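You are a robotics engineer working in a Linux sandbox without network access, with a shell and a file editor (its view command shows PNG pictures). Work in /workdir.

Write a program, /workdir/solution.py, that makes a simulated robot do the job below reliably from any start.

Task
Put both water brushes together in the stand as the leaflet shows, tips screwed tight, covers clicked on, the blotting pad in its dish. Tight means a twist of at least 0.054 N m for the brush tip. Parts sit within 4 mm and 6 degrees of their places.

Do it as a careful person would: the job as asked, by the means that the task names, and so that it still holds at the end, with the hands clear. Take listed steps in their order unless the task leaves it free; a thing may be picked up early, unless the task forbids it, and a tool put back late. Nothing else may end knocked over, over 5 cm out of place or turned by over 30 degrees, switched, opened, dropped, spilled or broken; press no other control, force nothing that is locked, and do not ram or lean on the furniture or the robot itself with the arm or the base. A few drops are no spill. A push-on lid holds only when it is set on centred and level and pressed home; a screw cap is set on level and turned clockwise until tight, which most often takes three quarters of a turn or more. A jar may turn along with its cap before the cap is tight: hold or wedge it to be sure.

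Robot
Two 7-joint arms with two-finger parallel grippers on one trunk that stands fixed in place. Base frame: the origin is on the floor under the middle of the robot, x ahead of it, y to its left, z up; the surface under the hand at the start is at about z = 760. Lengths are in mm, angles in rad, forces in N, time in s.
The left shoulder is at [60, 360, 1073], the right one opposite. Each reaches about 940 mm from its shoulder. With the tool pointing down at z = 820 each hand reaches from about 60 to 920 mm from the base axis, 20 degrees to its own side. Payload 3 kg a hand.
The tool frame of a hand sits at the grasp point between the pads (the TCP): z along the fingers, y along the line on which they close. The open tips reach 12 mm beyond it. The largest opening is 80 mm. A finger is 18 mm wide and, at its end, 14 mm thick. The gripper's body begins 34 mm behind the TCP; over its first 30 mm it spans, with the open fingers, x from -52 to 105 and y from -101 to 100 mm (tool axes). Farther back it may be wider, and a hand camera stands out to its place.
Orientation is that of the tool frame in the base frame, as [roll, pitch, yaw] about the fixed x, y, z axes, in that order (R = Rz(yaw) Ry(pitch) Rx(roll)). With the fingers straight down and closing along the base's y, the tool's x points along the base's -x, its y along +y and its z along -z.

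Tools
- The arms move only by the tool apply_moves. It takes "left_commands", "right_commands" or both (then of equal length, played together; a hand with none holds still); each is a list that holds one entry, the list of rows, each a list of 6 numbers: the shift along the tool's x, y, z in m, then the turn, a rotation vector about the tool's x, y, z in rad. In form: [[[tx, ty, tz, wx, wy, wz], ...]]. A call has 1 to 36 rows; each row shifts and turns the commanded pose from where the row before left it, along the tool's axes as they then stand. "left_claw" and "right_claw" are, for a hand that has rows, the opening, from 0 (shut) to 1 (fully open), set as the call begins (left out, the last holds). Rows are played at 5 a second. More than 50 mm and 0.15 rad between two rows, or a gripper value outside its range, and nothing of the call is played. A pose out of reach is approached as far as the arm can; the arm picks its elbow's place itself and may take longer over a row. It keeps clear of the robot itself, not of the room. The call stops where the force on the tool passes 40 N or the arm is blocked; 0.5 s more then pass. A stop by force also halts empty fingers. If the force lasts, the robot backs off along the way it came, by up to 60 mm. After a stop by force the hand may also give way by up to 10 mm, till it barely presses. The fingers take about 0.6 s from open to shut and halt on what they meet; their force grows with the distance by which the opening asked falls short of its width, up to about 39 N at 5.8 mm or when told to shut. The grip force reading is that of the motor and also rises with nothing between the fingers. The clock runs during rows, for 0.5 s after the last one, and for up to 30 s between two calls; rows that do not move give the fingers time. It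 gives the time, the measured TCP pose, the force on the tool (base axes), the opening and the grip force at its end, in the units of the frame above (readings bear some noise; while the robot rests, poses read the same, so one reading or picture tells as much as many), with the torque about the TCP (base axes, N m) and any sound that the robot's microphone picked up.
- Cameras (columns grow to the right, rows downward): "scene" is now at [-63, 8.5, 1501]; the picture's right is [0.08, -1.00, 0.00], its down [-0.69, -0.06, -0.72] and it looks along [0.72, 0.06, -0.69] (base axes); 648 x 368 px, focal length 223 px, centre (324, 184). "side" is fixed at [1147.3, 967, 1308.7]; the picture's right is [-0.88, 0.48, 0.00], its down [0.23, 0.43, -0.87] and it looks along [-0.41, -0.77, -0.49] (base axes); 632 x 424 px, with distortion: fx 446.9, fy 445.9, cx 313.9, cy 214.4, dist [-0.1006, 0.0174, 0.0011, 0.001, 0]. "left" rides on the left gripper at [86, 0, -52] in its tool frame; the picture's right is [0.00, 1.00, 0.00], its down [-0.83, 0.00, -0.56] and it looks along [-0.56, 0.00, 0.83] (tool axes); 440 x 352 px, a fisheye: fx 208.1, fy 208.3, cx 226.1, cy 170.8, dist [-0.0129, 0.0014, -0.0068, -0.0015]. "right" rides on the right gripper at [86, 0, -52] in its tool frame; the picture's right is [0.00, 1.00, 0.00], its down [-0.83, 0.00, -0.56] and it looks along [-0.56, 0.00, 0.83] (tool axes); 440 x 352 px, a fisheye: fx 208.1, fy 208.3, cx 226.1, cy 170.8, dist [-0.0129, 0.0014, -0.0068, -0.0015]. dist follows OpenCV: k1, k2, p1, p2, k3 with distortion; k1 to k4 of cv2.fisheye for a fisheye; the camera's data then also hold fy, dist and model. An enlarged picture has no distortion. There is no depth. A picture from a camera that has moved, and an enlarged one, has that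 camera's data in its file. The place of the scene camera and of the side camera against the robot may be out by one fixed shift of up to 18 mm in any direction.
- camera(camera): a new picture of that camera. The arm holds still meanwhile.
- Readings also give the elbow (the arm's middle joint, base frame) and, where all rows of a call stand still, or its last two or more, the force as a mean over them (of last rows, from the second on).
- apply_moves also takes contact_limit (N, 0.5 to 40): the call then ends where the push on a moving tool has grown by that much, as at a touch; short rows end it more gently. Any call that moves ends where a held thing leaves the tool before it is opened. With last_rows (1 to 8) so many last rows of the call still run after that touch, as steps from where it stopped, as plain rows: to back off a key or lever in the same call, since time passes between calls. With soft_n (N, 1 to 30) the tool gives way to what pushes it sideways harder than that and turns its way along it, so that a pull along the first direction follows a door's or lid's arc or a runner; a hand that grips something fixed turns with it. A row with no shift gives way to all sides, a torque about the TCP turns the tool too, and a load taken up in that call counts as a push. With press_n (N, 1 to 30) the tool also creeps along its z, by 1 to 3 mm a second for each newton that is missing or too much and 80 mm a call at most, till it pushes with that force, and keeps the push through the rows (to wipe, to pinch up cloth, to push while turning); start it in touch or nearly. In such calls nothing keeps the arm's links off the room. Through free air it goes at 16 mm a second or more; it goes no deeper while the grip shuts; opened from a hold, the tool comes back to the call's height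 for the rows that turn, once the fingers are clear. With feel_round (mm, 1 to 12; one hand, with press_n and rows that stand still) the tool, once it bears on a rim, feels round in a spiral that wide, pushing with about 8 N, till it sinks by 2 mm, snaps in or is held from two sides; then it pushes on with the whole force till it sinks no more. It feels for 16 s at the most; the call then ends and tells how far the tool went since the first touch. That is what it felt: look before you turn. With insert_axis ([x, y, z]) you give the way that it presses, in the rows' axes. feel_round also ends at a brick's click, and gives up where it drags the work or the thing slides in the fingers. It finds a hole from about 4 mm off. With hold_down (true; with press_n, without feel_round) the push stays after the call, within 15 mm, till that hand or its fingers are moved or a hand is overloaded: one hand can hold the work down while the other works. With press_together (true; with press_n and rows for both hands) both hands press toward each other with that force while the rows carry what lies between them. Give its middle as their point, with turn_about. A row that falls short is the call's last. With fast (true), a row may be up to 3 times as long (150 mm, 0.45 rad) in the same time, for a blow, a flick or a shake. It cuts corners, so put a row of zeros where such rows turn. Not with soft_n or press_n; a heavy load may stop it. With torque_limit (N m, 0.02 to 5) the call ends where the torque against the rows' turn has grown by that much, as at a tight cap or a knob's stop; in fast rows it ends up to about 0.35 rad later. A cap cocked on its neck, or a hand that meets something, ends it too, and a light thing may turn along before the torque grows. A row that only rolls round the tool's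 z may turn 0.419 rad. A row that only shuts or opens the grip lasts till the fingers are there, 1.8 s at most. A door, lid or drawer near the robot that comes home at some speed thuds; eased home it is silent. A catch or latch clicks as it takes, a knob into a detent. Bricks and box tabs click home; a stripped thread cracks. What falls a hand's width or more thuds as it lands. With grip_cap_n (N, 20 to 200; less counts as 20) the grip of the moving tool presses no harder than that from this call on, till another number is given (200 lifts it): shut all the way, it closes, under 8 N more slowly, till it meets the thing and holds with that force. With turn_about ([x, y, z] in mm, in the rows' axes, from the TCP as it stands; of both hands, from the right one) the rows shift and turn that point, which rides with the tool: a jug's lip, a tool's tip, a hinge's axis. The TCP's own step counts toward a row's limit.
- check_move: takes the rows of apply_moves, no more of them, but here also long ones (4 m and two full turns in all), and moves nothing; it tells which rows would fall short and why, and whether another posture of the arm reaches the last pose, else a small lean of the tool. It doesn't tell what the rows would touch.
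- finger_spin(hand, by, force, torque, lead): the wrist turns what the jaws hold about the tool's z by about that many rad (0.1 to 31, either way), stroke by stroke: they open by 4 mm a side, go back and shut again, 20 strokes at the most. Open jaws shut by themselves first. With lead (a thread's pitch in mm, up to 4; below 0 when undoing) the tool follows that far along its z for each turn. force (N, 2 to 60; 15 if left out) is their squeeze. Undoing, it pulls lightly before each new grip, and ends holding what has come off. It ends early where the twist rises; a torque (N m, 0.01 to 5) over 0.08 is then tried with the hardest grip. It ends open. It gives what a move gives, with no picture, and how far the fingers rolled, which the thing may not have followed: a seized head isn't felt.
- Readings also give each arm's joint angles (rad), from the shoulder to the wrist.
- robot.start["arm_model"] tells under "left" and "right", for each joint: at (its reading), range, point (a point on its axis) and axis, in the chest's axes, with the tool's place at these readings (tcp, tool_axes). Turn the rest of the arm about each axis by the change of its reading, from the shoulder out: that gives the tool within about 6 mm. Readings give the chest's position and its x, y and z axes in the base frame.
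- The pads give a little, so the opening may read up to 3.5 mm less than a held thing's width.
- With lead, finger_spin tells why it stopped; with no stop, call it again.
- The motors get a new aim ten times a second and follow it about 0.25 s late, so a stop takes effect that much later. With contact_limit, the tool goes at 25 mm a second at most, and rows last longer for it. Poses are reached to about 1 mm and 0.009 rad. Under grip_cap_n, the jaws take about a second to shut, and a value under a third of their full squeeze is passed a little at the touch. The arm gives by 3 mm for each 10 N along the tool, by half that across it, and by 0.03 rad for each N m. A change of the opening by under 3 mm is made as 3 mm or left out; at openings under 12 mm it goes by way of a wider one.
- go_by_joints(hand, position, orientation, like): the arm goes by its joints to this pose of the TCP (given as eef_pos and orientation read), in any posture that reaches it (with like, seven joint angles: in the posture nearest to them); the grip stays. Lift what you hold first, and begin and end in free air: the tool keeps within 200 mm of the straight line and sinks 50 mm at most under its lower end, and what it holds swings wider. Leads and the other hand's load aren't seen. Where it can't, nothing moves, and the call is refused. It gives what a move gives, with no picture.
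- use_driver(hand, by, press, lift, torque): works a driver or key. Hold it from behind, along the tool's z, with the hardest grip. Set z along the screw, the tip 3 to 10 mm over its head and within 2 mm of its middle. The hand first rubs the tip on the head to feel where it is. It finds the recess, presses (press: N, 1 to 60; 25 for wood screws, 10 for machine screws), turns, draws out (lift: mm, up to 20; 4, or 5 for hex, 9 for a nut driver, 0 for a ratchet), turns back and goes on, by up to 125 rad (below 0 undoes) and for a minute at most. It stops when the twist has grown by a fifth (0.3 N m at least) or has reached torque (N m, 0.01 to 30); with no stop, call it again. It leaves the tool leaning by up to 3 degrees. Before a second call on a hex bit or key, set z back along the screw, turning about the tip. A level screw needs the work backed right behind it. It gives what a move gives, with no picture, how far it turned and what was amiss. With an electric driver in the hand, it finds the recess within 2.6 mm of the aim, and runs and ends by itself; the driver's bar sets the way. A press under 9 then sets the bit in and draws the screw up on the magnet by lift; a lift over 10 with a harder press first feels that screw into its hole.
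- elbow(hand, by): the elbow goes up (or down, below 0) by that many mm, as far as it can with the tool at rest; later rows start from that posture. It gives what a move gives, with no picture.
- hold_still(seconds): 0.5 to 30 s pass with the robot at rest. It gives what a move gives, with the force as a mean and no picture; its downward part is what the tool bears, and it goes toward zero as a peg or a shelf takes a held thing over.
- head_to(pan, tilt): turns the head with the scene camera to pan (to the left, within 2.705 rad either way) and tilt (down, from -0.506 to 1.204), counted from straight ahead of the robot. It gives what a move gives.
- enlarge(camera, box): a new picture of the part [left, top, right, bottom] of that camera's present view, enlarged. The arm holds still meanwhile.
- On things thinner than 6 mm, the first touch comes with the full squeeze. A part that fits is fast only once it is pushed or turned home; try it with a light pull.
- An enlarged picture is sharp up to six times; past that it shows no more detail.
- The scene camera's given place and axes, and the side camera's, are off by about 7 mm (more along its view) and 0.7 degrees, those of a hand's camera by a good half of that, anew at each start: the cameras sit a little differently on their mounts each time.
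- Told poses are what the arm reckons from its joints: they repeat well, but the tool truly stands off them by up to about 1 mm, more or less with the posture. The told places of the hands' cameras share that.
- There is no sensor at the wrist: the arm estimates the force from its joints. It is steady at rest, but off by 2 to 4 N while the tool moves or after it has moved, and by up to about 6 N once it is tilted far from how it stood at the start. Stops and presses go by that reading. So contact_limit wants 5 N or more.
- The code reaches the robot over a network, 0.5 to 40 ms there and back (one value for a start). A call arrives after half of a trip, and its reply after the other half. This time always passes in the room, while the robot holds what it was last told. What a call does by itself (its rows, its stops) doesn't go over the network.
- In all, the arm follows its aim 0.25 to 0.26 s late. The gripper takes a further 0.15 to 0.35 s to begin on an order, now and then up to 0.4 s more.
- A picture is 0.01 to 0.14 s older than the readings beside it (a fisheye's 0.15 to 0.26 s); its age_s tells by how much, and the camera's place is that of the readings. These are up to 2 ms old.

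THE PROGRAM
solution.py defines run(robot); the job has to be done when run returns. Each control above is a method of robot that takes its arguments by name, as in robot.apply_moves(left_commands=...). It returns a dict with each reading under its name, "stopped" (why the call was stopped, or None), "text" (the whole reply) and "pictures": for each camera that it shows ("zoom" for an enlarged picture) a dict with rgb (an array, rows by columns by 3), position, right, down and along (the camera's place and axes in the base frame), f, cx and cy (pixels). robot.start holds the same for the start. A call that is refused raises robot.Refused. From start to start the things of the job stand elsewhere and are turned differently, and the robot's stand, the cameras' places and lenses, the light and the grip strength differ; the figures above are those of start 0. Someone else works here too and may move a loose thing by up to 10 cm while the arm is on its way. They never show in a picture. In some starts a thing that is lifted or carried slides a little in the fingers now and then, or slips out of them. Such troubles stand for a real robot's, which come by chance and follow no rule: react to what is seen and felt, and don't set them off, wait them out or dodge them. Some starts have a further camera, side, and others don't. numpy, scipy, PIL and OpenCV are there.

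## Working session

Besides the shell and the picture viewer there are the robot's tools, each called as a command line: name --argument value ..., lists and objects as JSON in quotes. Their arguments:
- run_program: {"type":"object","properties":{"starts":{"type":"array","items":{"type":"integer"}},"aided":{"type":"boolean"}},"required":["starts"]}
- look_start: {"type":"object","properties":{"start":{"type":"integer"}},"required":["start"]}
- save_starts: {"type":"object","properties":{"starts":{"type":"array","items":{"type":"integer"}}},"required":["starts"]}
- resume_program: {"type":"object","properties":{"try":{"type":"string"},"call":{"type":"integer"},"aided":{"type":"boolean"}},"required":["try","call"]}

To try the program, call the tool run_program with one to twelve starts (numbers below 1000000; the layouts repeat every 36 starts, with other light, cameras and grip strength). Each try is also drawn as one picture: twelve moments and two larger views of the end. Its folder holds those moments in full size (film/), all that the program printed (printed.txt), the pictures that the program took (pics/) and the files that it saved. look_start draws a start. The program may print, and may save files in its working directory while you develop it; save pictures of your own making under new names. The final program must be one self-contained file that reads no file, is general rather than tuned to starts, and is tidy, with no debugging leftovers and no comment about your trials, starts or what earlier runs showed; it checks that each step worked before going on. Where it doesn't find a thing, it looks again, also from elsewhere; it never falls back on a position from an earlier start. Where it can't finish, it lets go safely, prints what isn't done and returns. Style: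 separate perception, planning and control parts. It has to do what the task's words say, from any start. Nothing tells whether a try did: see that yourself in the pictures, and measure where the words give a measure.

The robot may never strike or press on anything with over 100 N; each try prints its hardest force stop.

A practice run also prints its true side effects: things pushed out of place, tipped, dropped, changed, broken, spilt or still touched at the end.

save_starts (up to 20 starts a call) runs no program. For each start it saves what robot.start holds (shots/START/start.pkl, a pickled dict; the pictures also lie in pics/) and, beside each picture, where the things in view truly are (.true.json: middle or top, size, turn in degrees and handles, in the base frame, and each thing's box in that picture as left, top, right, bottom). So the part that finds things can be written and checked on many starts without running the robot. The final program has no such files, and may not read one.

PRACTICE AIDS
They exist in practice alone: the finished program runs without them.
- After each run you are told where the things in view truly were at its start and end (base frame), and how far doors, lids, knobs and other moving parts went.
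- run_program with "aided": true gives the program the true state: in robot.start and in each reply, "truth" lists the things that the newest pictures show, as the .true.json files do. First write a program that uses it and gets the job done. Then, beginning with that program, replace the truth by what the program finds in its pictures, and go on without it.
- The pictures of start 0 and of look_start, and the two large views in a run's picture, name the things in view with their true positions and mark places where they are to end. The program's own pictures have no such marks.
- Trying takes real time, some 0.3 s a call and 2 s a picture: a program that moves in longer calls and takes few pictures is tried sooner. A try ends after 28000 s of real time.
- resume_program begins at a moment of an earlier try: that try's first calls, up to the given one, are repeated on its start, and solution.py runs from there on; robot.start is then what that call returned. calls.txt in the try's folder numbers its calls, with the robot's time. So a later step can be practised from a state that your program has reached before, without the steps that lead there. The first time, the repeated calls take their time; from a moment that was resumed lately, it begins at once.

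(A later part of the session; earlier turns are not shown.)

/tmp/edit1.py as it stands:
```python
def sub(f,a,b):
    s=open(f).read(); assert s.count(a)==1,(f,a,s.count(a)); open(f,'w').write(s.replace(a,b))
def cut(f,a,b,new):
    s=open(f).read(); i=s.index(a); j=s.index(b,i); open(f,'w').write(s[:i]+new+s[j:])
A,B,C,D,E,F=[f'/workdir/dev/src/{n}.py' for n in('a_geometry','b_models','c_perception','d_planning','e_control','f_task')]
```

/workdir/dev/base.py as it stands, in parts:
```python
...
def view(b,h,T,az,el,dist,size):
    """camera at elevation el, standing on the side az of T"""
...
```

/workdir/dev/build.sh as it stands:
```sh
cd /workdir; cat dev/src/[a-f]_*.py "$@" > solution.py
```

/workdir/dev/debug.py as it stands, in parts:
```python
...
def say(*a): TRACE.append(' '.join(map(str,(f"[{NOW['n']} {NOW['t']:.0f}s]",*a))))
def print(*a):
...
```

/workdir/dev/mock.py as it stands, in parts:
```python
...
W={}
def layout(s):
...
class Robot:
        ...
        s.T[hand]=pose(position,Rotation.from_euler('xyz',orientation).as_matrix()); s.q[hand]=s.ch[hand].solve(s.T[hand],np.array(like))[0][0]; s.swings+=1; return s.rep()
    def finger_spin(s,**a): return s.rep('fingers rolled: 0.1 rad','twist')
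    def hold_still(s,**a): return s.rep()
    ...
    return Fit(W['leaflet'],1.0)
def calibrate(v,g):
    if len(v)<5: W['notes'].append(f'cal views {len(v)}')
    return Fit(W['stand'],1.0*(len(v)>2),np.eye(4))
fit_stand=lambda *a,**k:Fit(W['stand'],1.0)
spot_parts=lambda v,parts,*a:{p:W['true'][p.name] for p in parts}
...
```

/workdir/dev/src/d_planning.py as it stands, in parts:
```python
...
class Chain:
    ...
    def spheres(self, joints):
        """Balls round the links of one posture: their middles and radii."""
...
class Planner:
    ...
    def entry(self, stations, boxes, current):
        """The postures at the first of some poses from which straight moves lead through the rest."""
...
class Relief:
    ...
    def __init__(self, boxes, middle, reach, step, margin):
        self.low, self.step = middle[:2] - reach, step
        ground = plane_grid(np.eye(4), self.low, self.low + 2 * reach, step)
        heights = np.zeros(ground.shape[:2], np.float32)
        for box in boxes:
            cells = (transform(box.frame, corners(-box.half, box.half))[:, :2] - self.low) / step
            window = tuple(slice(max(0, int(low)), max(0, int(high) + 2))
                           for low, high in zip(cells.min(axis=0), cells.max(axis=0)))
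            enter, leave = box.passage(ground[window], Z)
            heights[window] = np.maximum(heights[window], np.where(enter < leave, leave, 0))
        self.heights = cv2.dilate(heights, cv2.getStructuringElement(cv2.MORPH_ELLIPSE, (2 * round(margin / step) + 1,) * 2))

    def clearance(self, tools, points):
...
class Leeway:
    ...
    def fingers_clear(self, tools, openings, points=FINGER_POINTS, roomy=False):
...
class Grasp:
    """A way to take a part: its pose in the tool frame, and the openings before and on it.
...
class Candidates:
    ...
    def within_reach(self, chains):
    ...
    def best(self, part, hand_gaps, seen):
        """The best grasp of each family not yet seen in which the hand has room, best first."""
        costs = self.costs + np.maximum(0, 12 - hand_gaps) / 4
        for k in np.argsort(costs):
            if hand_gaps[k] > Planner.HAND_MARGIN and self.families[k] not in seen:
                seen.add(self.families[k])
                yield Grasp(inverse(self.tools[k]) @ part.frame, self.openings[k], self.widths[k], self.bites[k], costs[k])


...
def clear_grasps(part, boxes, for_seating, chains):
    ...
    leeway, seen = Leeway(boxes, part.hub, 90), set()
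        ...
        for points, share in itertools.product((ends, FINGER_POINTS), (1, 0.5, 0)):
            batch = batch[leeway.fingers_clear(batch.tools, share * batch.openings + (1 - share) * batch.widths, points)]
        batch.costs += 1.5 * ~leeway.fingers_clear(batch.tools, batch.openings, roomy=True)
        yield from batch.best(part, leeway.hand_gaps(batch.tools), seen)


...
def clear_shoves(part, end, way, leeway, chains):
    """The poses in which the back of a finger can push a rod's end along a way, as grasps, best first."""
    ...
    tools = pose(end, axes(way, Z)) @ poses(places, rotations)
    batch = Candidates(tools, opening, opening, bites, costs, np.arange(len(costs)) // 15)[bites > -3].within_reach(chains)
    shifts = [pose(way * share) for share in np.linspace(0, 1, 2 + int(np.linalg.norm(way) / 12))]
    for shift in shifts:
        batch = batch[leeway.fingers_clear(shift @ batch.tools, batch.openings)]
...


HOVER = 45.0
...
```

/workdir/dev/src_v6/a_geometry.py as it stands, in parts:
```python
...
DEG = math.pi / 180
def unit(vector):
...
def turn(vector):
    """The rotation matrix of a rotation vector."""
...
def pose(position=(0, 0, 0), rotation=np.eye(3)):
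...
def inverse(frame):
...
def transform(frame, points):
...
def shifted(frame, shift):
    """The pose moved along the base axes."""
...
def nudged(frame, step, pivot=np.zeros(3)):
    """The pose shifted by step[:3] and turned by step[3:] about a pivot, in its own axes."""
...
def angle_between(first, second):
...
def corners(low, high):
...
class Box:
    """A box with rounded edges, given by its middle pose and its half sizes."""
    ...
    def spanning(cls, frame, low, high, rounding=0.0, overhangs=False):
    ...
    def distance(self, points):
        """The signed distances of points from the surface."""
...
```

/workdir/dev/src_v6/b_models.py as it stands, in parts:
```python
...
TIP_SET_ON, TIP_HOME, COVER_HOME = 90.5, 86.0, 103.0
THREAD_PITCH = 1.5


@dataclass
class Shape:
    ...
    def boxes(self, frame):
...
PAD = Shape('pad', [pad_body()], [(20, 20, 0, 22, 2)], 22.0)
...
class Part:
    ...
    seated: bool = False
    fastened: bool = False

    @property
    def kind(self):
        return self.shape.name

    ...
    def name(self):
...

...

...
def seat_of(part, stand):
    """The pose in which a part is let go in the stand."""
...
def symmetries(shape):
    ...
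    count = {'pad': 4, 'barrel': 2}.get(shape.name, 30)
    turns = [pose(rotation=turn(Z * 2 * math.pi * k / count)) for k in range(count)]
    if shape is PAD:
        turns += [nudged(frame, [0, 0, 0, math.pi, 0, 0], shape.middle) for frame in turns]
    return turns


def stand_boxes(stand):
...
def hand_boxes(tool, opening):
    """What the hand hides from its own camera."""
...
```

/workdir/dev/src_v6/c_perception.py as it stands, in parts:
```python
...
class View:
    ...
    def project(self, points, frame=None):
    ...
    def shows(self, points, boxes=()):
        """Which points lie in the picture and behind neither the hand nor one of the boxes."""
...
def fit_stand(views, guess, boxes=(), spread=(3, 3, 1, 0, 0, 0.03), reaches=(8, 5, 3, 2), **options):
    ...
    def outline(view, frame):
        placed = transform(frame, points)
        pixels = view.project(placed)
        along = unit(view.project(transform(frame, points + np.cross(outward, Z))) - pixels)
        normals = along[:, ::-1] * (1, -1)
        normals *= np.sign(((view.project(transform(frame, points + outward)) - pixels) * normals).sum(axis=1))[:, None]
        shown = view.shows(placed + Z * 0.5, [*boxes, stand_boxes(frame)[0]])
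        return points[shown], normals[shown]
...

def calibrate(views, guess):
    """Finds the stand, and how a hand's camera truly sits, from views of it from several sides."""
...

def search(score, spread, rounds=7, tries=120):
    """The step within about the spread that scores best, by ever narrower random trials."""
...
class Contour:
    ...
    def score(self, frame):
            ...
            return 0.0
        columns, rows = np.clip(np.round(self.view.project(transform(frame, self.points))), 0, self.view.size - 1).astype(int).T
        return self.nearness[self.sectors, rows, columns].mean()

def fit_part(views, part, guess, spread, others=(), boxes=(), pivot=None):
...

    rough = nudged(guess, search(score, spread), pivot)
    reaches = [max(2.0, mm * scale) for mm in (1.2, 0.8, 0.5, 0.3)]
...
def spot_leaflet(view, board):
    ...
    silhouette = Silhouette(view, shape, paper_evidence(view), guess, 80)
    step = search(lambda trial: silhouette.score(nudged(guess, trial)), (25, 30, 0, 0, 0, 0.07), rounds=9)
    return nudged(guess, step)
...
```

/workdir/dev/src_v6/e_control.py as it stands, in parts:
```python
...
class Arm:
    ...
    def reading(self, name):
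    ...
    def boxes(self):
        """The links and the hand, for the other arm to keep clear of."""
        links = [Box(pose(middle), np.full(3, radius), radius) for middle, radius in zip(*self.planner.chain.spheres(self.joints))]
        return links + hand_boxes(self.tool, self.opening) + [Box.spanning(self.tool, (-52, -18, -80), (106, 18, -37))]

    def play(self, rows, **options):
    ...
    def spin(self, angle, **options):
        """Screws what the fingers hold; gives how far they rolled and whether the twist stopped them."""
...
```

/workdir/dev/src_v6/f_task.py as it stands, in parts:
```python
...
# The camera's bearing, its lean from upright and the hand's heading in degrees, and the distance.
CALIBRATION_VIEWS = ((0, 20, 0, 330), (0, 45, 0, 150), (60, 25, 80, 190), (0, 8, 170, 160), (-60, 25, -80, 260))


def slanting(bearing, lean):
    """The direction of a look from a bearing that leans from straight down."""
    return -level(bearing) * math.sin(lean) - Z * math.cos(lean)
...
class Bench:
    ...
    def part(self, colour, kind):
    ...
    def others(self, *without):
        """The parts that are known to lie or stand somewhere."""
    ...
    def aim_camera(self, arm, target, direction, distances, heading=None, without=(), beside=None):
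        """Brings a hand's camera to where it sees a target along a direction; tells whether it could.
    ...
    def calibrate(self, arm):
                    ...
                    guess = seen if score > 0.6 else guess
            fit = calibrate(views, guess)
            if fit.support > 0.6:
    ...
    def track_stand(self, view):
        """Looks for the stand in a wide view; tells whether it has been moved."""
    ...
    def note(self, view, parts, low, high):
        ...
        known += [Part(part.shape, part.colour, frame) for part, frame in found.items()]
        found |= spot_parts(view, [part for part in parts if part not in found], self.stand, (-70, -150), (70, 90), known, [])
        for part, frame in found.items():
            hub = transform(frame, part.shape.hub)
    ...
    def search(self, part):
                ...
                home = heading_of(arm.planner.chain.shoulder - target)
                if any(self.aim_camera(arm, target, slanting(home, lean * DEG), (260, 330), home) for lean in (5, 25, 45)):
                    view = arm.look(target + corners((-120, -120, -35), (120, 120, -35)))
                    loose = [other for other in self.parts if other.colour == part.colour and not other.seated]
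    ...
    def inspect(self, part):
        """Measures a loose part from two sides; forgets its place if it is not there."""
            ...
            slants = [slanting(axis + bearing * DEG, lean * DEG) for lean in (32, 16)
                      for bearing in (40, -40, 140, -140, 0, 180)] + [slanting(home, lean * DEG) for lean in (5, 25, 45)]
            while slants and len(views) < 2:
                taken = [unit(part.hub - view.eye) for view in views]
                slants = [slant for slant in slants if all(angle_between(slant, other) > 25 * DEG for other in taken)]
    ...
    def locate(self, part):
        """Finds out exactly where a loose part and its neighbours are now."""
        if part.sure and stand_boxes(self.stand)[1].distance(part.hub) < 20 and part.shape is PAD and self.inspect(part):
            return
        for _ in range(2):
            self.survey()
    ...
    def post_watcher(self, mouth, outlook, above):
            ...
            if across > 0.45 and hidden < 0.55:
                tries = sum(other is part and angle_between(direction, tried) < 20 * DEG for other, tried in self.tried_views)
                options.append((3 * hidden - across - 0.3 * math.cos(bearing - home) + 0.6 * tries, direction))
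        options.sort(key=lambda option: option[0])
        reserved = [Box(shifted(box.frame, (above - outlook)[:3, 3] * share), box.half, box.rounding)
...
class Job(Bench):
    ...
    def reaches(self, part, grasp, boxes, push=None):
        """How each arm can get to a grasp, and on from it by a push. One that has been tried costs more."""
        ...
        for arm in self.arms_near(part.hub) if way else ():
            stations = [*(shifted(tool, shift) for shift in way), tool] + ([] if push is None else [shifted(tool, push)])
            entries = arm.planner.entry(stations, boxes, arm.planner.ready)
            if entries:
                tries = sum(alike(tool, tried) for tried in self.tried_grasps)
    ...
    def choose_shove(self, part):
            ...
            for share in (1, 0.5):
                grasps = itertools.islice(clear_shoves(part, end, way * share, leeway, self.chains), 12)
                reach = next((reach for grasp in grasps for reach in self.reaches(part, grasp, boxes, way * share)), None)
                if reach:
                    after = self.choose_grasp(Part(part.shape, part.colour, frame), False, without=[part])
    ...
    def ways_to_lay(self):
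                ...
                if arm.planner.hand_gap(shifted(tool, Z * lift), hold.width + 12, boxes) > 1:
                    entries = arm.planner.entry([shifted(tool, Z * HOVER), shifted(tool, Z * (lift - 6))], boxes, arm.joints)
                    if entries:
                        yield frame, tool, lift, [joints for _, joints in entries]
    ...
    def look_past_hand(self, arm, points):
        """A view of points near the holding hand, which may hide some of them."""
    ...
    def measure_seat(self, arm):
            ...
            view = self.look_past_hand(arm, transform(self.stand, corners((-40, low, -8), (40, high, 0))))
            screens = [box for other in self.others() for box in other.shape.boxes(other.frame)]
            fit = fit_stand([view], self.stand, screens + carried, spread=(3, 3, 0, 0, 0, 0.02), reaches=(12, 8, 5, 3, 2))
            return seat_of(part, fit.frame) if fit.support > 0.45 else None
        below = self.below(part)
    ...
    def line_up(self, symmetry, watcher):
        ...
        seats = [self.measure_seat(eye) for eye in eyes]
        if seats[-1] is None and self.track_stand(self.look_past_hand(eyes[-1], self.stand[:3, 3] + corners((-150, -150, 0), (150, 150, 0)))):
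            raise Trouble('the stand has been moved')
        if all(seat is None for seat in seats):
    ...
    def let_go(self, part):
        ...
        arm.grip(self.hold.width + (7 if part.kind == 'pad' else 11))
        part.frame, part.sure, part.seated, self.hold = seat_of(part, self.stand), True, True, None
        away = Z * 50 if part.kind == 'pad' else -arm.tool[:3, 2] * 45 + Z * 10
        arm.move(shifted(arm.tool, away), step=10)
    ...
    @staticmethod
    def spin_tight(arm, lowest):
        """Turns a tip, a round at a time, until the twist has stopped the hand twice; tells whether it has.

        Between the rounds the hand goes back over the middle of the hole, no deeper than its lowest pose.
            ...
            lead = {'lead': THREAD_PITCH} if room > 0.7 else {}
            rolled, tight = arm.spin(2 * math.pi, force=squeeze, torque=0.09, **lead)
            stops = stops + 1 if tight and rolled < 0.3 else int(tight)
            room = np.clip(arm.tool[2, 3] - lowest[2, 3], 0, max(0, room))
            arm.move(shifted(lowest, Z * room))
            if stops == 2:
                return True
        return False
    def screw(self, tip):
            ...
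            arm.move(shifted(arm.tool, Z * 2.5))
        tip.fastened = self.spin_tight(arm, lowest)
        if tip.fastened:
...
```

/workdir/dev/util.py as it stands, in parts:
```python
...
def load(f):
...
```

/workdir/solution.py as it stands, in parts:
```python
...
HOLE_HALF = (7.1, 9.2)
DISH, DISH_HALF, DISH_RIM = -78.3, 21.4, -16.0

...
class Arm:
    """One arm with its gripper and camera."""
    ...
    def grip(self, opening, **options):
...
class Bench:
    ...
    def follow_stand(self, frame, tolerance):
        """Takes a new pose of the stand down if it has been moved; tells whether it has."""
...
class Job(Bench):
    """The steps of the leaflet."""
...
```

```bash
cd /workdir; cat > /tmp/e.py <<'E'
exec(open('/tmp/edit1.py').read())
# names
sub(B,"""    turns = [pose(rotation=turn(Z * 2 * math.pi * k / count)) for k in range(count)]
    if shape is PAD:
        turns += [nudged(frame, [0, 0, 0, math.pi, 0, 0], shape.middle) for frame in turns]
    return turns
""","""    moves = [pose(rotation=turn(Z * 2 * math.pi * k / count)) for k in range(count)]
    if shape is PAD:
        moves += [nudged(frame, [0, 0, 0, math.pi, 0, 0], shape.middle) for frame in moves]
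    return moves
""")
sub(C,"""        placed = transform(frame, points)
        pixels = view.project(placed)
""","""        marks = transform(frame, points)
        pixels = view.project(marks)
""")
sub(C,"view.shows(placed + Z * 0.5,","view.shows(marks + Z * 0.5,")
sub(C,"""        placed = transform(frame, points)
        along = unit(view.project(transform(frame, points + directions)) - view.project(placed))
        shown = view.shows(placed)
""","""        marks = transform(frame, points)
        along = unit(view.project(transform(frame, points + directions)) - view.project(marks))
        shown = view.shows(marks)
""")
sub(C,"def calibrate(views, guess):","def fit_mount(views, guess):"); sub(F,"fit = calibrate(views, guess)","fit = fit_mount(views, guess)")
sub(C,"def search(score,","def best_step(score,"); sub(C,"nudged(guess, search(score","nudged(guess, best_step(score"); sub(C,"step = search(lambda","step = best_step(lambda")
sub('/workdir/dev/mock.py',"def calibrate(v,g)","def fit_mount(v,g)")
# long lines
sub(C,"""        columns, rows = np.clip(np.round(self.view.project(transform(frame, self.points))), 0, self.view.size - 1).astype(int).T
""","""        pixels = np.round(self.view.project(transform(frame, self.points)))
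        columns, rows = np.clip(pixels, 0, self.view.size - 1).astype(int).T
""")
sub(D,"""        self.heights = cv2.dilate(heights, cv2.getStructuringElement(cv2.MORPH_ELLIPSE, (2 * round(margin / step) + 1,) * 2))
""","""        size = 2 * round(margin / step) + 1
        self.heights = cv2.dilate(heights, cv2.getStructuringElement(cv2.MORPH_ELLIPSE, (size, size)))
""")
sub(D,"""                yield Grasp(inverse(self.tools[k]) @ part.frame, self.openings[k], self.widths[k], self.bites[k], costs[k])
""","""                offset = inverse(self.tools[k]) @ part.frame
                yield Grasp(offset, self.openings[k], self.widths[k], self.bites[k], costs[k])
""")
sub(D,"""            batch = batch[leeway.fingers_clear(batch.tools, share * batch.openings + (1 - share) * batch.widths, points)]
""","""            openings = share * batch.openings + (1 - share) * batch.widths
            batch = batch[leeway.fingers_clear(batch.tools, openings, points)]
""")
sub(D,"""np.arange(len(costs)) // 15)[bites > -3].within_reach(chains)
""","""np.arange(len(costs)) // 15)
    batch = batch[bites > -3].within_reach(chains)
""")
sub(E,"""        links = [Box(pose(middle), np.full(3, radius), radius) for middle, radius in zip(*self.planner.chain.spheres(self.joints))]
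        return links + hand_boxes(self.tool, self.opening) + [Box.spanning(self.tool, (-52, -18, -80), (106, 18, -37))]
""","""        balls = zip(*self.planner.chain.spheres(self.joints))
        links = [Box(pose(middle), np.full(3, radius), radius) for middle, radius in balls]
        return links + hand_boxes(self.tool, self.opening) + [Box.spanning(self.tool, (-52, -18, -80), (106, 18, -37))]
""")
sub(F,"""        found |= spot_parts(view, [part for part in parts if part not in found], self.stand, (-70, -150), (70, 90), known, [])
""","""        missing = [part for part in parts if part not in found]
        found |= spot_parts(view, missing, self.stand, (-70, -150), (70, 90), known, [])
""")
sub(F,"""                if any(self.aim_camera(arm, target, slanting(home, lean * DEG), (260, 330), home) for lean in (5, 25, 45)):
""","""                slants = [slanting(home, lean * DEG) for lean in (5, 25, 45)]
                if any(self.aim_camera(arm, target, slant, (260, 330), home) for slant in slants):
""")
sub(F,"""                      for bearing in (40, -40, 140, -140, 0, 180)] + [slanting(home, lean * DEG) for lean in (5, 25, 45)]
""","""                      for bearing in (40, -40, 140, -140, 0, 180)]
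            slants += [slanting(home, lean * DEG) for lean in (5, 25, 45)]
""")
sub(F,"""        if part.sure and stand_boxes(self.stand)[1].distance(part.hub) < 20 and part.shape is PAD and self.inspect(part):
            return
""","""        at_dish = part.shape is PAD and part.sure and stand_boxes(self.stand)[1].distance(part.hub) < 20
        if at_dish and self.inspect(part):
            return
""")
sub(F,"""                tries = sum(other is part and angle_between(direction, tried) < 20 * DEG for other, tried in self.tried_views)
""","""                tries = sum(other is part and angle_between(direction, tried) < 20 * DEG
                            for other, tried in self.tried_views)
""")
sub(F,"""            stations = [*(shifted(tool, shift) for shift in way), tool] + ([] if push is None else [shifted(tool, push)])
            entries = arm.planner.entry(stations, boxes, arm.planner.ready)
""","""            shifts = [*way, np.zeros(3)] + ([] if push is None else [push])
            entries = arm.planner.entry([shifted(tool, shift) for shift in shifts], boxes, arm.planner.ready)
""")
sub(F,"""                grasps = itertools.islice(clear_shoves(part, end, way * share, leeway, self.chains), 12)
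                reach = next((reach for grasp in grasps for reach in self.reaches(part, grasp, boxes, way * share)), None)
""","""                push = way * share
                grasps = itertools.islice(clear_shoves(part, end, push, leeway, self.chains), 12)
                reach = next((reach for grasp in grasps for reach in self.reaches(part, grasp, boxes, push)), None)
""")
sub(F,"""                    entries = arm.planner.entry([shifted(tool, Z * HOVER), shifted(tool, Z * (lift - 6))], boxes, arm.joints)
""","""                    stations = [shifted(tool, Z * HOVER), shifted(tool, Z * (lift - 6))]
                    entries = arm.planner.entry(stations, boxes, arm.joints)
""")
sub(F,"""            screens = [box for other in self.others() for box in other.shape.boxes(other.frame)]
            fit = fit_stand([view], self.stand, screens + carried, spread=(3, 3, 0, 0, 0, 0.02), reaches=(12, 8, 5, 3, 2))
""","""            screens = [box for other in self.others() for box in other.shape.boxes(other.frame)] + carried
            fit = fit_stand([view], self.stand, screens, spread=(3, 3, 0, 0, 0, 0.02), reaches=(12, 8, 5, 3, 2))
""")
sub(F,"""        if seats[-1] is None and self.track_stand(self.look_past_hand(eyes[-1], self.stand[:3, 3] + corners((-150, -150, 0), (150, 150, 0)))):
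""","""        around = self.stand[:3, 3] + corners((-150, -150, 0), (150, 150, 0))
        if seats[-1] is None and self.track_stand(self.look_past_hand(eyes[-1], around)):
""")
# the thread has to run in
sub(B,"""THREAD_PITCH = 1.5
""","""THREAD_PITCH = 1.5
THREAD_TURNS = (TIP_SET_ON - TIP_HOME) / THREAD_PITCH
""")
sub(B,"""    fastened: bool = False

""","""    fastened: bool = False
    screwed_turns: float = 0.0

""")
sub(F,'''    def spin_tight(arm, lowest):
        """Turns a tip, a round at a time, until the twist has stopped the hand twice; tells whether it has.
''','''    def spin_tight(arm, tip, lowest):
        """Turns a tip until the twist has stopped the hand twice at the thread's end; tells whether it has.
''')
sub(F,"""            stops = stops + 1 if tight and rolled < 0.3 else int(tight)
""","""            tip.screwed_turns += rolled / (2 * math.pi)
            stops = stops + 1 if tight and rolled < 0.3 else int(tight)
""")
sub(F,"            if stops == 2:\n","            if stops >= 2 and tip.screwed_turns > 0.75 * THREAD_TURNS:\n")
sub(F,"self.spin_tight(arm, lowest)","self.spin_tight(arm, tip, lowest)")
sub(F,"rolled, tight = arm.spin(2 * math.pi, force=squeeze, torque=0.09, **lead)","rolled, tight = arm.spin(2 * math.pi, force=squeeze, torque=TIGHTENING_TWIST, **lead)")
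sub(F,"""(-60, 25, -80, 260))
""","""(-60, 25, -80, 260))

# In N m: the 0.054 that makes a tip tight, with a margin for the error of the wrist's reading.
TIGHTENING_TWIST = 0.09
""")
sub(F,"""        part.frame, part.sure, part.seated, self.hold = seat_of(part, self.stand), True, True, None
""","""        part.frame, part.sure, part.seated, part.screwed_turns = seat_of(part, self.stand), True, True, 0.0
        self.hold = None
""")
for f in (A,B,C,D,E): s=open(f).read().rstrip('\n')+'\n\n\n'; open(f,'w').write(s)
s=open(F).read().rstrip('\n')+'\n'; open(F,'w').write(s)
sub('/workdir/dev/mock.py',"'fingers rolled: 0.1 rad','twist')","*[('fingers rolled: 6.28 rad',None),('fingers rolled: 0.1 rad','twist')][(W.__setitem__('spins',W.get('spins',-1)+1) or W['spins'])%5>2])")
E
python3 /tmp/e.py; awk 'length>120 {print FILENAME":"FNR": "$0}' dev/src/*.py; export OMP_NUM_THREADS=1 OPENBLAS_NUM_THREADS=1; python3 dev/mock.py 0 & python3 dev/mock.py 24; wait
cat > /tmp/unused.py <<'E'
import ast,re,glob,collections
src=''.join(open(f).read() for f in sorted(glob.glob('/workdir/dev/src/[a-f]_*.py'))); t=ast.parse(src)
cnt=collections.Counter(re.findall(r'[A-Za-z_]\w*',src))
for n in ast.walk(t):
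    if isinstance(n,(ast.FunctionDef,ast.ClassDef)) and cnt[n.name]<2 and not n.name.startswith('__'): print('unused',n.name)
    if isinstance(n,ast.Name) and isinstance(n.ctx,ast.Store) and cnt[n.id]<2: print('once',n.id)
    if isinstance(n,ast.FunctionDef):
        st={x.id for x in ast.walk(n) if isinstance(x,ast.Name) and isinstance(x.ctx,ast.Store)}|{a.arg for a in n.args.args}
        ld={x.id for x in ast.walk(n) if isinstance(x,ast.Name) and isinstance(x.ctx,ast.Load)}
        top={x.name for x in t.body if isinstance(x,(ast.FunctionDef,ast.ClassDef))}
        if st-ld-{'_','self'}: print(n.name,'unread',st-ld-{'_','self'})
        if st&top: print(n.name,'shadows',st&top)
E
python3 /tmp/unused.py
```

```text
0  cpu 20 sw 530 mpadL0 bbarL0 obarR0 btip*R6 btipR1 otipR2 bcov*L5 bcovR1 ocovR1 | Done.
24  cpu 25 sw 503 mpadL0 otip>>R8[-19.  -8.] ocov*L7 bbarL0 obarR0 btipR1 otipR1 bcovR1 ocovR1 | Done.
once DISH_HALF
```

```bash
cd /workdir; cat > /tmp/e.py <<'E'
exec(open('/tmp/edit1.py').read())
sub(B,"DISH, DISH_HALF, DISH_RIM = -78.3, 21.4, -16.0","DISH, DISH_RIM = -78.3, -16.0")
E
python3 /tmp/e.py; python3 - <<'E'
import pickle,glob
keys={}
for s in (0,14,22,16,32):
    L=pickle.load(open(sorted(glob.glob(f'/workdir/runs/*_start{s}/layout.pkl'))[-1],'rb')); keys[s]=[round(v) for v in L['start']['left_eef_pos']]
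print(keys)
open('/workdir/dev/stress.py','w').write(f'''
KEYS={keys}
MODE={{}}
_run2=run
def run(robot):
    for s,k in KEYS.items():
        if np.abs(np.array(robot.start['left_eef_pos'])-k).max()<1.5: MODE['s']=s; print('stress',s)
    _run2(robot)
def fool(j,step):
    say('FOOL',step); j.follow_stand(nudged(j.stand,np.array(step,float)),0)
_fetch=Job.fetch
def fetch(s,p):
    _fetch(s,p); m=MODE.get('s')
    if p.name not in MODE:
        MODE[p.name]=1
        if m==0 and p.name=='orange barrel': fool(s,(30,-25,0,0,0,0.1))
        if m==14 and p.name=='orange tip': fool(s,(20,25,0,0,0,-0.1))
        if m==22 and p.name=='magenta pad': fool(s,(-25,40,0,0,0,0.15))
        if m==22 and p.name=='orange cover': fool(s,(8,-8,0,0,0,0.05))
_fit=Job.screw
def screw(s,p):
    if MODE.get('s')==0 and 'screw' not in MODE: MODE['screw']=1; fool(s,(25,20,0,0,0,0.05))
    _fit(s,p)
Job.screw=screw; Job.fetch=fetch
_press=Arm.press
def press(s,f):
    if MODE.get('s') in(16,14) and 'seat' in [x.name for x in traceback.extract_stack()[-4:]]: return False
    return _press(s,f)
Arm.press=press
_seat=Job.post_watcher
def pw(s,*a):
    n=s.hold.part.name
    if MODE.get('s')==32 and 'drop'+n not in MODE and n in('magenta pad','blue barrel','blue tip','orange cover'):
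        MODE['drop'+n]=1; say('DROP',n); s.hold.arm.grip(45 if n!='magenta pad' else 70); s.hold.arm.grip(0)
    return _seat(s,*a)
Job.post_watcher=pw
''')
E
sh dev/build.sh dev/debug.py dev/stress.py; python3 -c "import runpy;runpy.run_path('solution.py')"; rm -rf dev/src_v7; cp -r dev/src dev/src_v7
```

```text
{0: [472, 244, 1083], 14: [562, 353, 1076], 22: [504, 156, 1075], 16: [408, 46, 1076], 32: [656, 219, 1073]}
```

run_program --starts '[0,14,22,16,32,57,49,48,37,39]' --aided true

```text
start 0: the program ran to its end; ended at 1499 s after 983 calls; force stops 0; side effects: none; picture: runs/040_start0/film.png
truly, at the start (base frame, mm): blotting pad middle [789.0, 183.0, 777.0], turned 61.0 degrees; brush barrel middle [740.0, 180.0, 780.0], turned -180.0 degrees; brush barrel middle [740.0, -120.0, 780.0], turned 0.0 degrees; brush tip middle [646.0, -179.0, 771.0], turned -100.0 degrees; brush cover middle [746.0, 266.0, 770.0], turned 135.0 degrees; brush tip middle [794.0, -154.0, 770.0], turned 19.0 degrees; brush cover middle [620.0, -64.0, 773.0], turned 37.0 degrees; brush stand middle [730.0, 27.0, 783.0], turned -90.0 degrees; project board middle [700.0, 30.0, 770.0], turned -90.0 degrees; blank white card middle [867.0, -166.0, 765.0], its own corners [[825.0, -222.0, 765.0], [907.0, -223.0, 765.0], [909.0, -110.0, 765.0], [827.0, -109.0, 765.0]], 100% lying open; sponge middle [880.0, -325.0, 776.0]; water brush middle [864.0, 81.0, 772.0], turned 146.0 degrees; water brush leaflet middle [668.0, 528.0, 893.0], turned -89.0 degrees; terry cloth middle [994.0, -68.0, 772.0], its own corners [[1006.0, 27.0, 768.0], [979.0, -119.0, 768.0], [981.0, -202.0, 772.0], [955.0, 9.0, 781.0]], 52% lying open; ink mixing dish middle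 [1005.0, -285.0, 773.0], turned -90.0 degrees; brush head middle [920.0, 122.0, 772.0], turned 150.0 degrees
truly, at the end (base frame, mm): blotting pad middle [730.0, -24.0, 785.0], turned 0.0 degrees; brush barrel middle [731.0, 80.0, 821.0], turned 90.0 degrees; brush barrel middle [731.0, 31.0, 821.0], turned 90.0 degrees; brush tip middle [731.0, 80.0, 889.0], turned 172.0 degrees; brush cover middle [731.0, 80.0, 901.0], turned 105.0 degrees; brush tip middle [731.0, 31.0, 889.0], turned 172.0 degrees; brush cover middle [731.0, 31.0, 901.0], turned -165.0 degrees; water brush leaflet middle [668.0, 528.0, 893.0], turned -89.0 degrees
truly, parts that move: embossing folder turns from 0 (shut) to 104 (open) degrees: -0 at the start, -0 to -0 on the way, -0 at the end; press bed slides from 0 (shut) to 235 (open) mm: 0 at the start, 0 to 0 on the way, 0 at the end
stress 0
Done.
setbacks 2 cpu 73

start 14: the program ran to its end; ended at 1474 s after 998 calls; force stops 0; side effects: none; picture: runs/040_start14/film.png
truly, at the start (base frame, mm): blotting pad middle [514.0, 144.0, 777.0], turned 0.0 degrees; brush barrel middle [640.0, 230.0, 780.0], turned 180.0 degrees; brush barrel middle [640.0, -70.0, 780.0], turned 0.0 degrees; brush tip middle [596.0, 183.0, 772.0], turned -1.0 degrees; brush cover middle [526.0, 0.0, 773.0], turned 3.0 degrees; brush tip middle [499.0, 265.0, 770.0], turned -175.0 degrees; brush cover middle [541.0, 48.0, 773.0], turned -15.0 degrees; water brush leaflet middle [623.0, 593.0, 893.0], turned -90.0 degrees; blank white card middle [767.0, -116.0, 765.0], its own corners [[725.0, -172.0, 765.0], [807.0, -173.0, 765.0], [809.0, -60.0, 765.0], [727.0, -59.0, 765.0]], 100% lying open; sponge middle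 [780.0, -275.0, 776.0]; blue card middle [785.0, 435.0, 760.0], its own corners [[726.0, 472.0, 760.0], [731.0, 390.0, 760.0], [844.0, 398.0, 760.0], [839.0, 480.0, 760.0]], 100% lying open; brush stand middle [630.0, 77.0, 783.0], turned -90.0 degrees; project board middle [600.0, 80.0, 770.0], turned -90.0 degrees; harbour brush pen middle [838.0, 280.0, 770.0], turned -105.0 degrees; gift box lid middle [785.0, 580.0, 788.0], turned -94.0 degrees; ink mixing dish middle [905.0, -235.0, 773.0], turned -90.0 degrees
truly, at the end (base frame, mm): blotting pad middle [630.0, 26.0, 785.0], turned -92.0 degrees; brush barrel middle [630.0, 130.0, 821.0], turned 89.0 degrees; brush barrel middle [630.0, 80.0, 821.0], turned 92.0 degrees; brush tip middle [630.0, 130.0, 889.0], turned -172.0 degrees; brush cover middle [630.0, 130.0, 901.0], turned -153.0 degrees; brush tip middle [630.0, 80.0, 889.0], turned -168.0 degrees; brush cover middle [630.0, 80.0, 901.0], turned -164.0 degrees; water brush leaflet middle [623.0, 593.0, 893.0], turned -90.0 degrees
truly, parts that move: embossing folder turns from 0 (shut) to 104 (open) degrees: -0 at the start, -0 to -0 on the way, -0 at the end; press bed slides from 0 (shut) to 235 (open) mm: 0 at the start, 0 to 0 on the way, 0 at the end
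stress 14
Done.
setbacks 2 cpu 81

start 22: the program ran to its end; ended at 2783 s after 2004 calls; force stops 0; side effects: none; picture: runs/040_start22/film.png
truly, at the start (base frame, mm): blotting pad middle [689.0, 0.0, 777.0], turned 104.0 degrees; brush barrel middle [790.0, 129.0, 780.0], turned 180.0 degrees; brush barrel middle [790.0, -170.0, 780.0], turned 0.0 degrees; brush tip middle [760.0, 147.0, 772.0], turned 92.0 degrees; brush cover middle [712.0, 87.0, 773.0], turned 72.0 degrees; brush tip middle [829.0, -202.0, 772.0], turned -169.0 degrees; brush cover middle [790.0, -295.0, 768.0], turned 132.0 degrees; project board middle [750.0, -20.0, 770.0], turned -90.0 degrees; brush stand middle [780.0, -24.0, 783.0], turned -90.0 degrees; water brush leaflet middle [724.0, 476.0, 893.0], turned -91.0 degrees
truly, at the end (base frame, mm): blotting pad middle [781.0, -74.0, 785.0], turned -90.0 degrees; brush barrel middle [780.0, 29.0, 821.0], turned 93.0 degrees; brush barrel middle [780.0, -21.0, 821.0], turned 90.0 degrees; brush tip middle [780.0, 29.0, 889.0], turned 171.0 degrees; brush cover middle [780.0, 29.0, 901.0], turned 163.0 degrees; brush tip middle [780.0, -21.0, 889.0], turned -154.0 degrees; brush cover middle [780.0, -21.0, 901.0], turned -3.0 degrees; water brush leaflet middle [724.0, 476.0, 893.0], turned -91.0 degrees
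truly, parts that move: embossing folder turns from 0 (shut) to 104 (open) degrees: -0 at the start, -0 to -0 on the way, -0 at the end; press bed slides from 0 (shut) to 235 (open) mm: 0 at the start, 0 to 0 on the way, 0 at the end; heat tool switch slides from 0 (shut) to 8 (open) mm: 0 at the start, 0 to 0 on the way, 0 at the end
336, in fetch
    self.locate(part)
    ~~~~~~~~~~~^^^^^^
  File "solution.py", line 2016, in locate
    self.search(part)
    ~~~~~~~~~~~^^^^^^
  File "solution.py", line 2673, in g
    t=time.process_time(); r=f(self,*a,**k)
                             ~^^^^^^^^^^^^^
  File "solution.py", line 1973, in search
    view = arm.look(target + corners((-120, -120, -35), (120, 120, -35)))
  File "solution.py", line 1713, in look
    self.link.call('hold_still', seconds=0.5)
    ~~~~~~~~~~~~~~^^^^^^^^^^^^^^^^^^^^^^^^^^^
  File "solution.py", line 2630, in call
    if NOW['n']>2000 and 'finish' not in [f.name for f in traceback.extract_stack()]: raise RuntimeError('budget')
                                                                                      ^^^^^^^^^^^^^^^^^^^^^^^^^^^^
RuntimeError: budget
Traceback (most recent call last):
  File "solution.py", line 2698, in run
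    try: _run(robot)
         ~~~~^^^^^^^
  File "solution.py", line 2612, in run
    job.work()
    ~~~~~~~~^^
  File "solution.py", line 2594, in work
    self.persist(self.assemble, attempts=2)
    ~~~~~~~~~~~~^^^^^^^^^^^^^^^^^^^^^^^^^^^
  File "solution.py", line 2567, in persist
    return step(*arguments)
  File "solution.py", line 2588, in assemble
    self.persist(self.fit, part)
    ~~~~~~~~~~~~^^^^^^^^^^^^^^^^
  File "solution.py", line 2567, in persist
    return step(*arguments)
  File "solution.py", line 2575, in fit
    self.seat(part)
    ~~~~~~~~~^^^^^^
  File "solution.py", line 2436, in seat
    self.fetch(part)
    ~~~~~~~~~~^^^^^^
  File "solution.py", line 2713, in fetch
    _fetch(s,p); m=MODE.get('s')
    ~~~~~~^^^^^
  File "solution.py", line 2336, in fetch
    self.locate(part)
    ~~~~~~~~~~~^^^^^^
  File "solution.py", line 2016, in locate
    self.search(part)
    ~~~~~~~~~~~^^^^^^
  File "solution.py", line 2673, in g
    t=time.process_time(); r=f(self,*a,**k)
                             ~^^^^^^^^^^^^^
  File "solution.py", line 1973, in search
    view = arm.look(target + corners((-120, -120, -35), (120, 120, -35)))
  File "solution.py", line 1713, in look
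    self.link.call('hold_still', seconds=0.5)
    ~~~~~~~~~~~~~~^^^^^^^^^^^^^^^^^^^^^^^^^^^
  File "solution.py", line 2630, in call
    if NOW['n']>2000 and 'finish' not in [f.name for f in traceback.extract_stack()]: raise RuntimeError('budget')
                                                                                      ^^^^^^^^^^^^^^^^^^^^^^^^^^^^
RuntimeError: budget

setbacks 11 cpu 120

start 16: the program ran to its end; ended at 1382 s after 892 calls; force stops 0; side effects: none; picture: runs/040_start16/film.png
truly, at the start (base frame, mm): blotting pad middle [683.0, -280.0, 777.0], turned -128.0 degrees; brush barrel middle [790.0, 30.0, 780.0], turned -180.0 degrees; brush barrel middle [790.0, -270.0, 780.0], turned 0.0 degrees; brush tip middle [635.0, -102.0, 766.0], turned -44.0 degrees; brush cover middle [688.0, -194.0, 774.0], turned 21.0 degrees; brush tip middle [667.0, -37.0, 772.0], turned 139.0 degrees; brush cover middle [838.0, -257.0, 774.0], turned -21.0 degrees
truly, at the end (base frame, mm): blotting pad middle [780.0, -174.0, 785.0], turned 180.0 degrees; brush barrel middle [780.0, -70.0, 821.0], turned 88.0 degrees; brush barrel middle [780.0, -120.0, 821.0], turned 92.0 degrees; brush tip middle [780.0, -70.0, 889.0], turned -54.0 degrees; brush cover middle [780.0, -70.0, 901.0], turned -165.0 degrees; brush tip middle [780.0, -120.0, 889.0], turned 165.0 degrees; brush cover middle [780.0, -120.0, 901.0], turned -2.0 degrees
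stress 16
Done.
setbacks 0 cpu 66

start 32: the program ran to its end; ended at 2607 s after 1738 calls; force stops 0; side effects: none; picture: runs/040_start32/film.png
truly, at the start (base frame, mm): blotting pad middle [506.0, -60.0, 776.0], turned 178.0 degrees; brush barrel middle [640.0, 79.0, 780.0], turned 180.0 degrees; brush barrel middle [640.0, -220.0, 780.0], turned 0.0 degrees; brush tip middle [591.0, 155.0, 770.0], turned 103.0 degrees; brush cover middle [557.0, -8.0, 774.0], turned 95.0 degrees; brush tip middle [515.0, -236.0, 771.0], turned 174.0 degrees; brush cover middle [564.0, -151.0, 773.0], turned 15.0 degrees; pen cap middle [786.0, 146.0, 771.0], turned -105.0 degrees; water brush leaflet middle [597.0, 458.0, 893.0], turned -94.0 degrees; pen cap middle [803.0, 154.0, 771.0], turned 72.0 degrees; blue card middle [785.0, 285.0, 760.0], its own corners [[726.0, 322.0, 760.0], [731.0, 240.0, 760.0], [844.0, 248.0, 760.0], [839.0, 330.0, 760.0]], 100% lying open; pen cap middle [806.0, 111.0, 771.0], turned 74.0 degrees; harbour brush pen middle [839.0, 130.0, 770.0], turned -105.0 degrees; gift box lid middle [785.0, 430.0, 788.0], turned -94.0 degrees; lagoon brush pen middle [856.0, 137.0, 770.0], turned 72.0 degrees; water brush cap middle [910.0, 215.0, 780.0], turned -90.0 degrees
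truly, at the end (base frame, mm): blotting pad middle [649.0, -117.0, 785.0], turned -85.0 degrees; brush barrel middle [639.0, -14.0, 821.0], turned -84.0 degrees; brush barrel middle [644.0, -64.0, 821.0], turned 96.0 degrees; brush tip middle [639.0, -14.0, 889.0], turned -118.0 degrees; brush cover middle [639.0, -14.0, 901.0], turned -160.0 degrees; brush tip middle [644.0, -64.0, 889.0], turned -155.0 degrees; brush cover middle [644.0, -64.0, 901.0], turned -40.0 degrees; water brush leaflet middle [597.0, 458.0, 893.0], turned -94.0 degrees
stress 32
Done.
setbacks 11 cpu 229

start 57: the program ran to its end; ended at 1884 s after 1026 calls; force stops 0; side effects: none; picture: runs/040_start57/film.png
truly, at the start (base frame, mm): blotting pad middle [598.0, 110.0, 777.0], turned -71.0 degrees; brush barrel middle [690.0, 180.0, 780.0], turned -180.0 degrees; brush barrel middle [690.0, -120.0, 780.0], turned 0.0 degrees; brush tip middle [595.0, 267.0, 766.0], turned 89.0 degrees; brush cover middle [743.0, 100.0, 773.0], turned -33.0 degrees; brush tip middle [555.0, -60.0, 770.0], turned -174.0 degrees; brush cover middle [735.0, -92.0, 774.0], turned 10.0 degrees; brush stand middle [680.0, 27.0, 783.0], turned -90.0 degrees; project board middle [650.0, 30.0, 770.0], turned -90.0 degrees; water brush leaflet middle [627.0, 497.0, 893.0], turned -90.0 degrees; pen cap middle [836.0, 246.0, 771.0], turned -105.0 degrees; water brush middle [814.0, 81.0, 772.0], turned 146.0 degrees; pen cap middle [846.0, 200.0, 771.0], turned -103.0 degrees; pen cap middle [860.0, 225.0, 771.0], turned -95.0 degrees; brush head middle [870.0, 122.0, 772.0], turned 149.0 degrees; harbour brush pen middle [888.0, 230.0, 770.0], turned -105.0 degrees
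truly, at the end (base frame, mm): blotting pad middle [680.0, -23.0, 785.0], turned 179.0 degrees; brush barrel middle [680.0, 79.0, 821.0], turned 90.0 degrees; brush barrel middle [680.0, 30.0, 821.0], turned 90.0 degrees; brush tip middle [680.0, 79.0, 889.0], turned -40.0 degrees; brush cover middle [680.0, 79.0, 901.0], turned 164.0 degrees; brush tip middle [680.0, 30.0, 889.0], turned -161.0 degrees; brush cover middle [680.0, 30.0, 901.0], turned 159.0 degrees; water brush leaflet middle [627.0, 497.0, 893.0], turned -90.0 degrees
truly, parts that move: embossing folder turns from 0 (shut) to 104 (open) degrees: -0 at the start, -0 to -0 on the way, -0 at the end; press bed slides from 0 (shut) to 235 (open) mm: 0 at the start, 0 to 0 on the way, 0 at the end
Done.
setbacks 0 cpu 179

start 49: the program ran to its end; ended at 1602 s after 973 calls; force stops 1, the hardest at 65 N; side effects: none; picture: runs/040_start49/film.png
truly, at the start (base frame, mm): blotting pad middle [552.0, 148.0, 775.0], turned 106.0 degrees; brush barrel middle [690.0, 129.0, 780.0], turned 180.0 degrees; brush barrel middle [690.0, -170.0, 780.0], turned 0.0 degrees; brush tip middle [748.0, 58.0, 768.0], turned 39.0 degrees; brush cover middle [521.0, -10.0, 768.0], turned -120.0 degrees; brush tip middle [749.0, 28.0, 768.0], turned 38.0 degrees; brush cover middle [632.0, -178.0, 773.0], turned 87.0 degrees; water brush leaflet middle [655.0, 468.0, 893.0], turned -88.0 degrees; brush stand middle [680.0, -24.0, 783.0], turned -90.0 degrees; project board middle [650.0, -20.0, 770.0], turned -90.0 degrees; blank white card middle [817.0, -216.0, 765.0], its own corners [[775.0, -272.0, 765.0], [857.0, -273.0, 765.0], [859.0, -160.0, 765.0], [777.0, -159.0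, 765.0]], 100% lying open; water brush middle [814.0, 31.0, 772.0], turned 146.0 degrees; sponge middle [830.0, -375.0, 776.0]; blue card middle [835.0, 335.0, 760.0], its own corners [[776.0, 372.0, 760.0], [781.0, 290.0, 760.0], [894.0, 298.0, 760.0], [889.0, 380.0, 760.0]], 100% lying open
truly, at the end (base frame, mm): blotting pad middle [679.0, -72.0, 785.0], turned 0.0 degrees; brush barrel middle [680.0, 30.0, 821.0], turned 92.0 degrees; brush barrel middle [680.0, -20.0, 821.0], turned 88.0 degrees; brush tip middle [680.0, 30.0, 889.0], turned -144.0 degrees; brush cover middle [680.0, 30.0, 901.0], turned -45.0 degrees; brush tip middle [680.0, -20.0, 889.0], turned -39.0 degrees; brush cover middle [680.0, -20.0, 901.0], turned 165.0 degrees; water brush leaflet middle [655.0, 468.0, 893.0], turned -88.0 degrees
Done.
setbacks 0 cpu 90

start 48: the program ran to its end; ended at 1240 s after 807 calls; force stops 0; side effects: none; picture: runs/040_start48/film.png
truly, at the start (base frame, mm): blotting pad middle [653.0, -65.0, 776.0], turned -16.0 degrees; brush barrel middle [790.0, 130.0, 780.0], turned 180.0 degrees; brush barrel middle [790.0, -170.0, 780.0], turned 0.0 degrees; brush tip middle [859.0, 232.0, 766.0], turned 3.0 degrees; brush cover middle [707.0, 47.0, 773.0], turned -106.0 degrees; brush tip middle [658.0, 62.0, 771.0], turned 113.0 degrees; brush cover middle [729.0, -290.0, 768.0], turned -37.0 degrees; brush stand middle [780.0, -23.0, 783.0], turned -90.0 degrees; project board middle [750.0, -20.0, 770.0], turned -90.0 degrees; water brush leaflet middle [758.0, 475.0, 893.0], turned -88.0 degrees
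truly, at the end (base frame, mm): blotting pad middle [780.0, -74.0, 785.0], turned 0.0 degrees; brush barrel middle [780.0, 29.0, 821.0], turned 89.0 degrees; brush barrel middle [780.0, -20.0, 821.0], turned 90.0 degrees; brush tip middle [780.0, 29.0, 889.0], turned 60.0 degrees; brush cover middle [780.0, 29.0, 901.0], turned 165.0 degrees; brush tip middle [780.0, -20.0, 889.0], turned 165.0 degrees; brush cover middle [780.0, -20.0, 901.0], turned -61.0 degrees; water brush leaflet middle [758.0, 475.0, 893.0], turned -88.0 degrees
Done.
setbacks 0 cpu 64

start 37: the program ran to its end; ended at 1642 s after 1049 calls; force stops 0; side effects: none; picture: runs/040_start37/film.png
truly, at the start (base frame, mm): blotting pad middle [678.0, -117.0, 777.0], turned 22.0 degrees; brush barrel middle [790.0, 129.0, 780.0], turned 180.0 degrees; brush barrel middle [790.0, -170.0, 780.0], turned 0.0 degrees; brush tip middle [649.0, 104.0, 768.0], turned -116.0 degrees; brush cover middle [857.0, 92.0, 768.0], turned 23.0 degrees; brush tip middle [762.0, -169.0, 772.0], turned 1.0 degrees; brush cover middle [705.0, 37.0, 773.0], turned -67.0 degrees; water brush leaflet middle [752.0, 436.0, 893.0], turned -88.0 degrees; brush stand middle [780.0, -24.0, 783.0], turned -90.0 degrees; project board middle [750.0, -20.0, 770.0], turned -90.0 degrees
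truly, at the end (base frame, mm): blotting pad middle [778.0, -74.0, 785.0], turned 0.0 degrees; brush barrel middle [777.0, 30.0, 821.0], turned 92.0 degrees; brush barrel middle [777.0, -21.0, 821.0], turned 92.0 degrees; brush tip middle [777.0, 30.0, 889.0], turned -123.0 degrees; brush cover middle [777.0, 30.0, 901.0], turned 105.0 degrees; brush tip middle [777.0, -21.0, 889.0], turned 173.0 degrees; brush cover middle [777.0, -21.0, 901.0], turned 170.0 degrees; water brush leaflet middle [752.0, 436.0, 893.0], turned -88.0 degrees
Done.
setbacks 0 cpu 129

start 39: the program ran to its end; ended at 1429 s after 923 calls; force stops 0; side effects: none; picture: runs/040_start39/film.png
truly, at the start (base frame, mm): blotting pad middle [703.0, 28.0, 777.0], turned -96.0 degrees; brush barrel middle [790.0, 230.0, 780.0], turned 180.0 degrees; brush barrel middle [790.0, -70.0, 780.0], turned 0.0 degrees; brush tip middle [859.0, 107.0, 766.0], turned -143.0 degrees; brush cover middle [634.0, 215.0, 768.0], turned -63.0 degrees; brush tip middle [675.0, 136.0, 772.0], turned -156.0 degrees; brush cover middle [697.0, 72.0, 773.0], turned -51.0 degrees; brush stand middle [780.0, 77.0, 783.0], turned -90.0 degrees; project board middle [750.0, 80.0, 770.0], turned -90.0 degrees; water brush leaflet middle [733.0, 554.0, 893.0], turned -91.0 degrees; blank white card middle [917.0, -116.0, 765.0], its own corners [[875.0, -172.0, 765.0], [957.0, -173.0, 765.0], [959.0, -60.0, 765.0], [877.0, -59.0, 765.0]], 100% lying open; sponge middle [930.0, -275.0, 776.0]; water brush middle [914.0, 131.0, 772.0], turned 146.0 degrees; pen cap middle [946.0, 250.0, 771.0], turned -103.0 degrees; pen cap middle [953.0, 304.0, 771.0], turned 72.0 degrees; pen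 cap middle [956.0, 261.0, 771.0], turned 74.0 degrees
truly, at the end (base frame, mm): blotting pad middle [781.0, 27.0, 785.0], turned -90.0 degrees; brush barrel middle [780.0, 130.0, 821.0], turned 90.0 degrees; brush barrel middle [780.0, 80.0, 821.0], turned 92.0 degrees; brush tip middle [780.0, 130.0, 889.0], turned 33.0 degrees; brush cover middle [780.0, 130.0, 901.0], turned -48.0 degrees; brush tip middle [780.0, 80.0, 889.0], turned -151.0 degrees; brush cover middle [780.0, 80.0, 901.0], turned -166.0 degrees; water brush leaflet middle [733.0, 554.0, 893.0], turned -91.0 degrees
truly, parts that move: embossing folder turns from 0 (shut) to 104 (open) degrees: -0 at the start, -0 to -0 on the way, -0 at the end
Done.
setbacks 0 cpu 92
```

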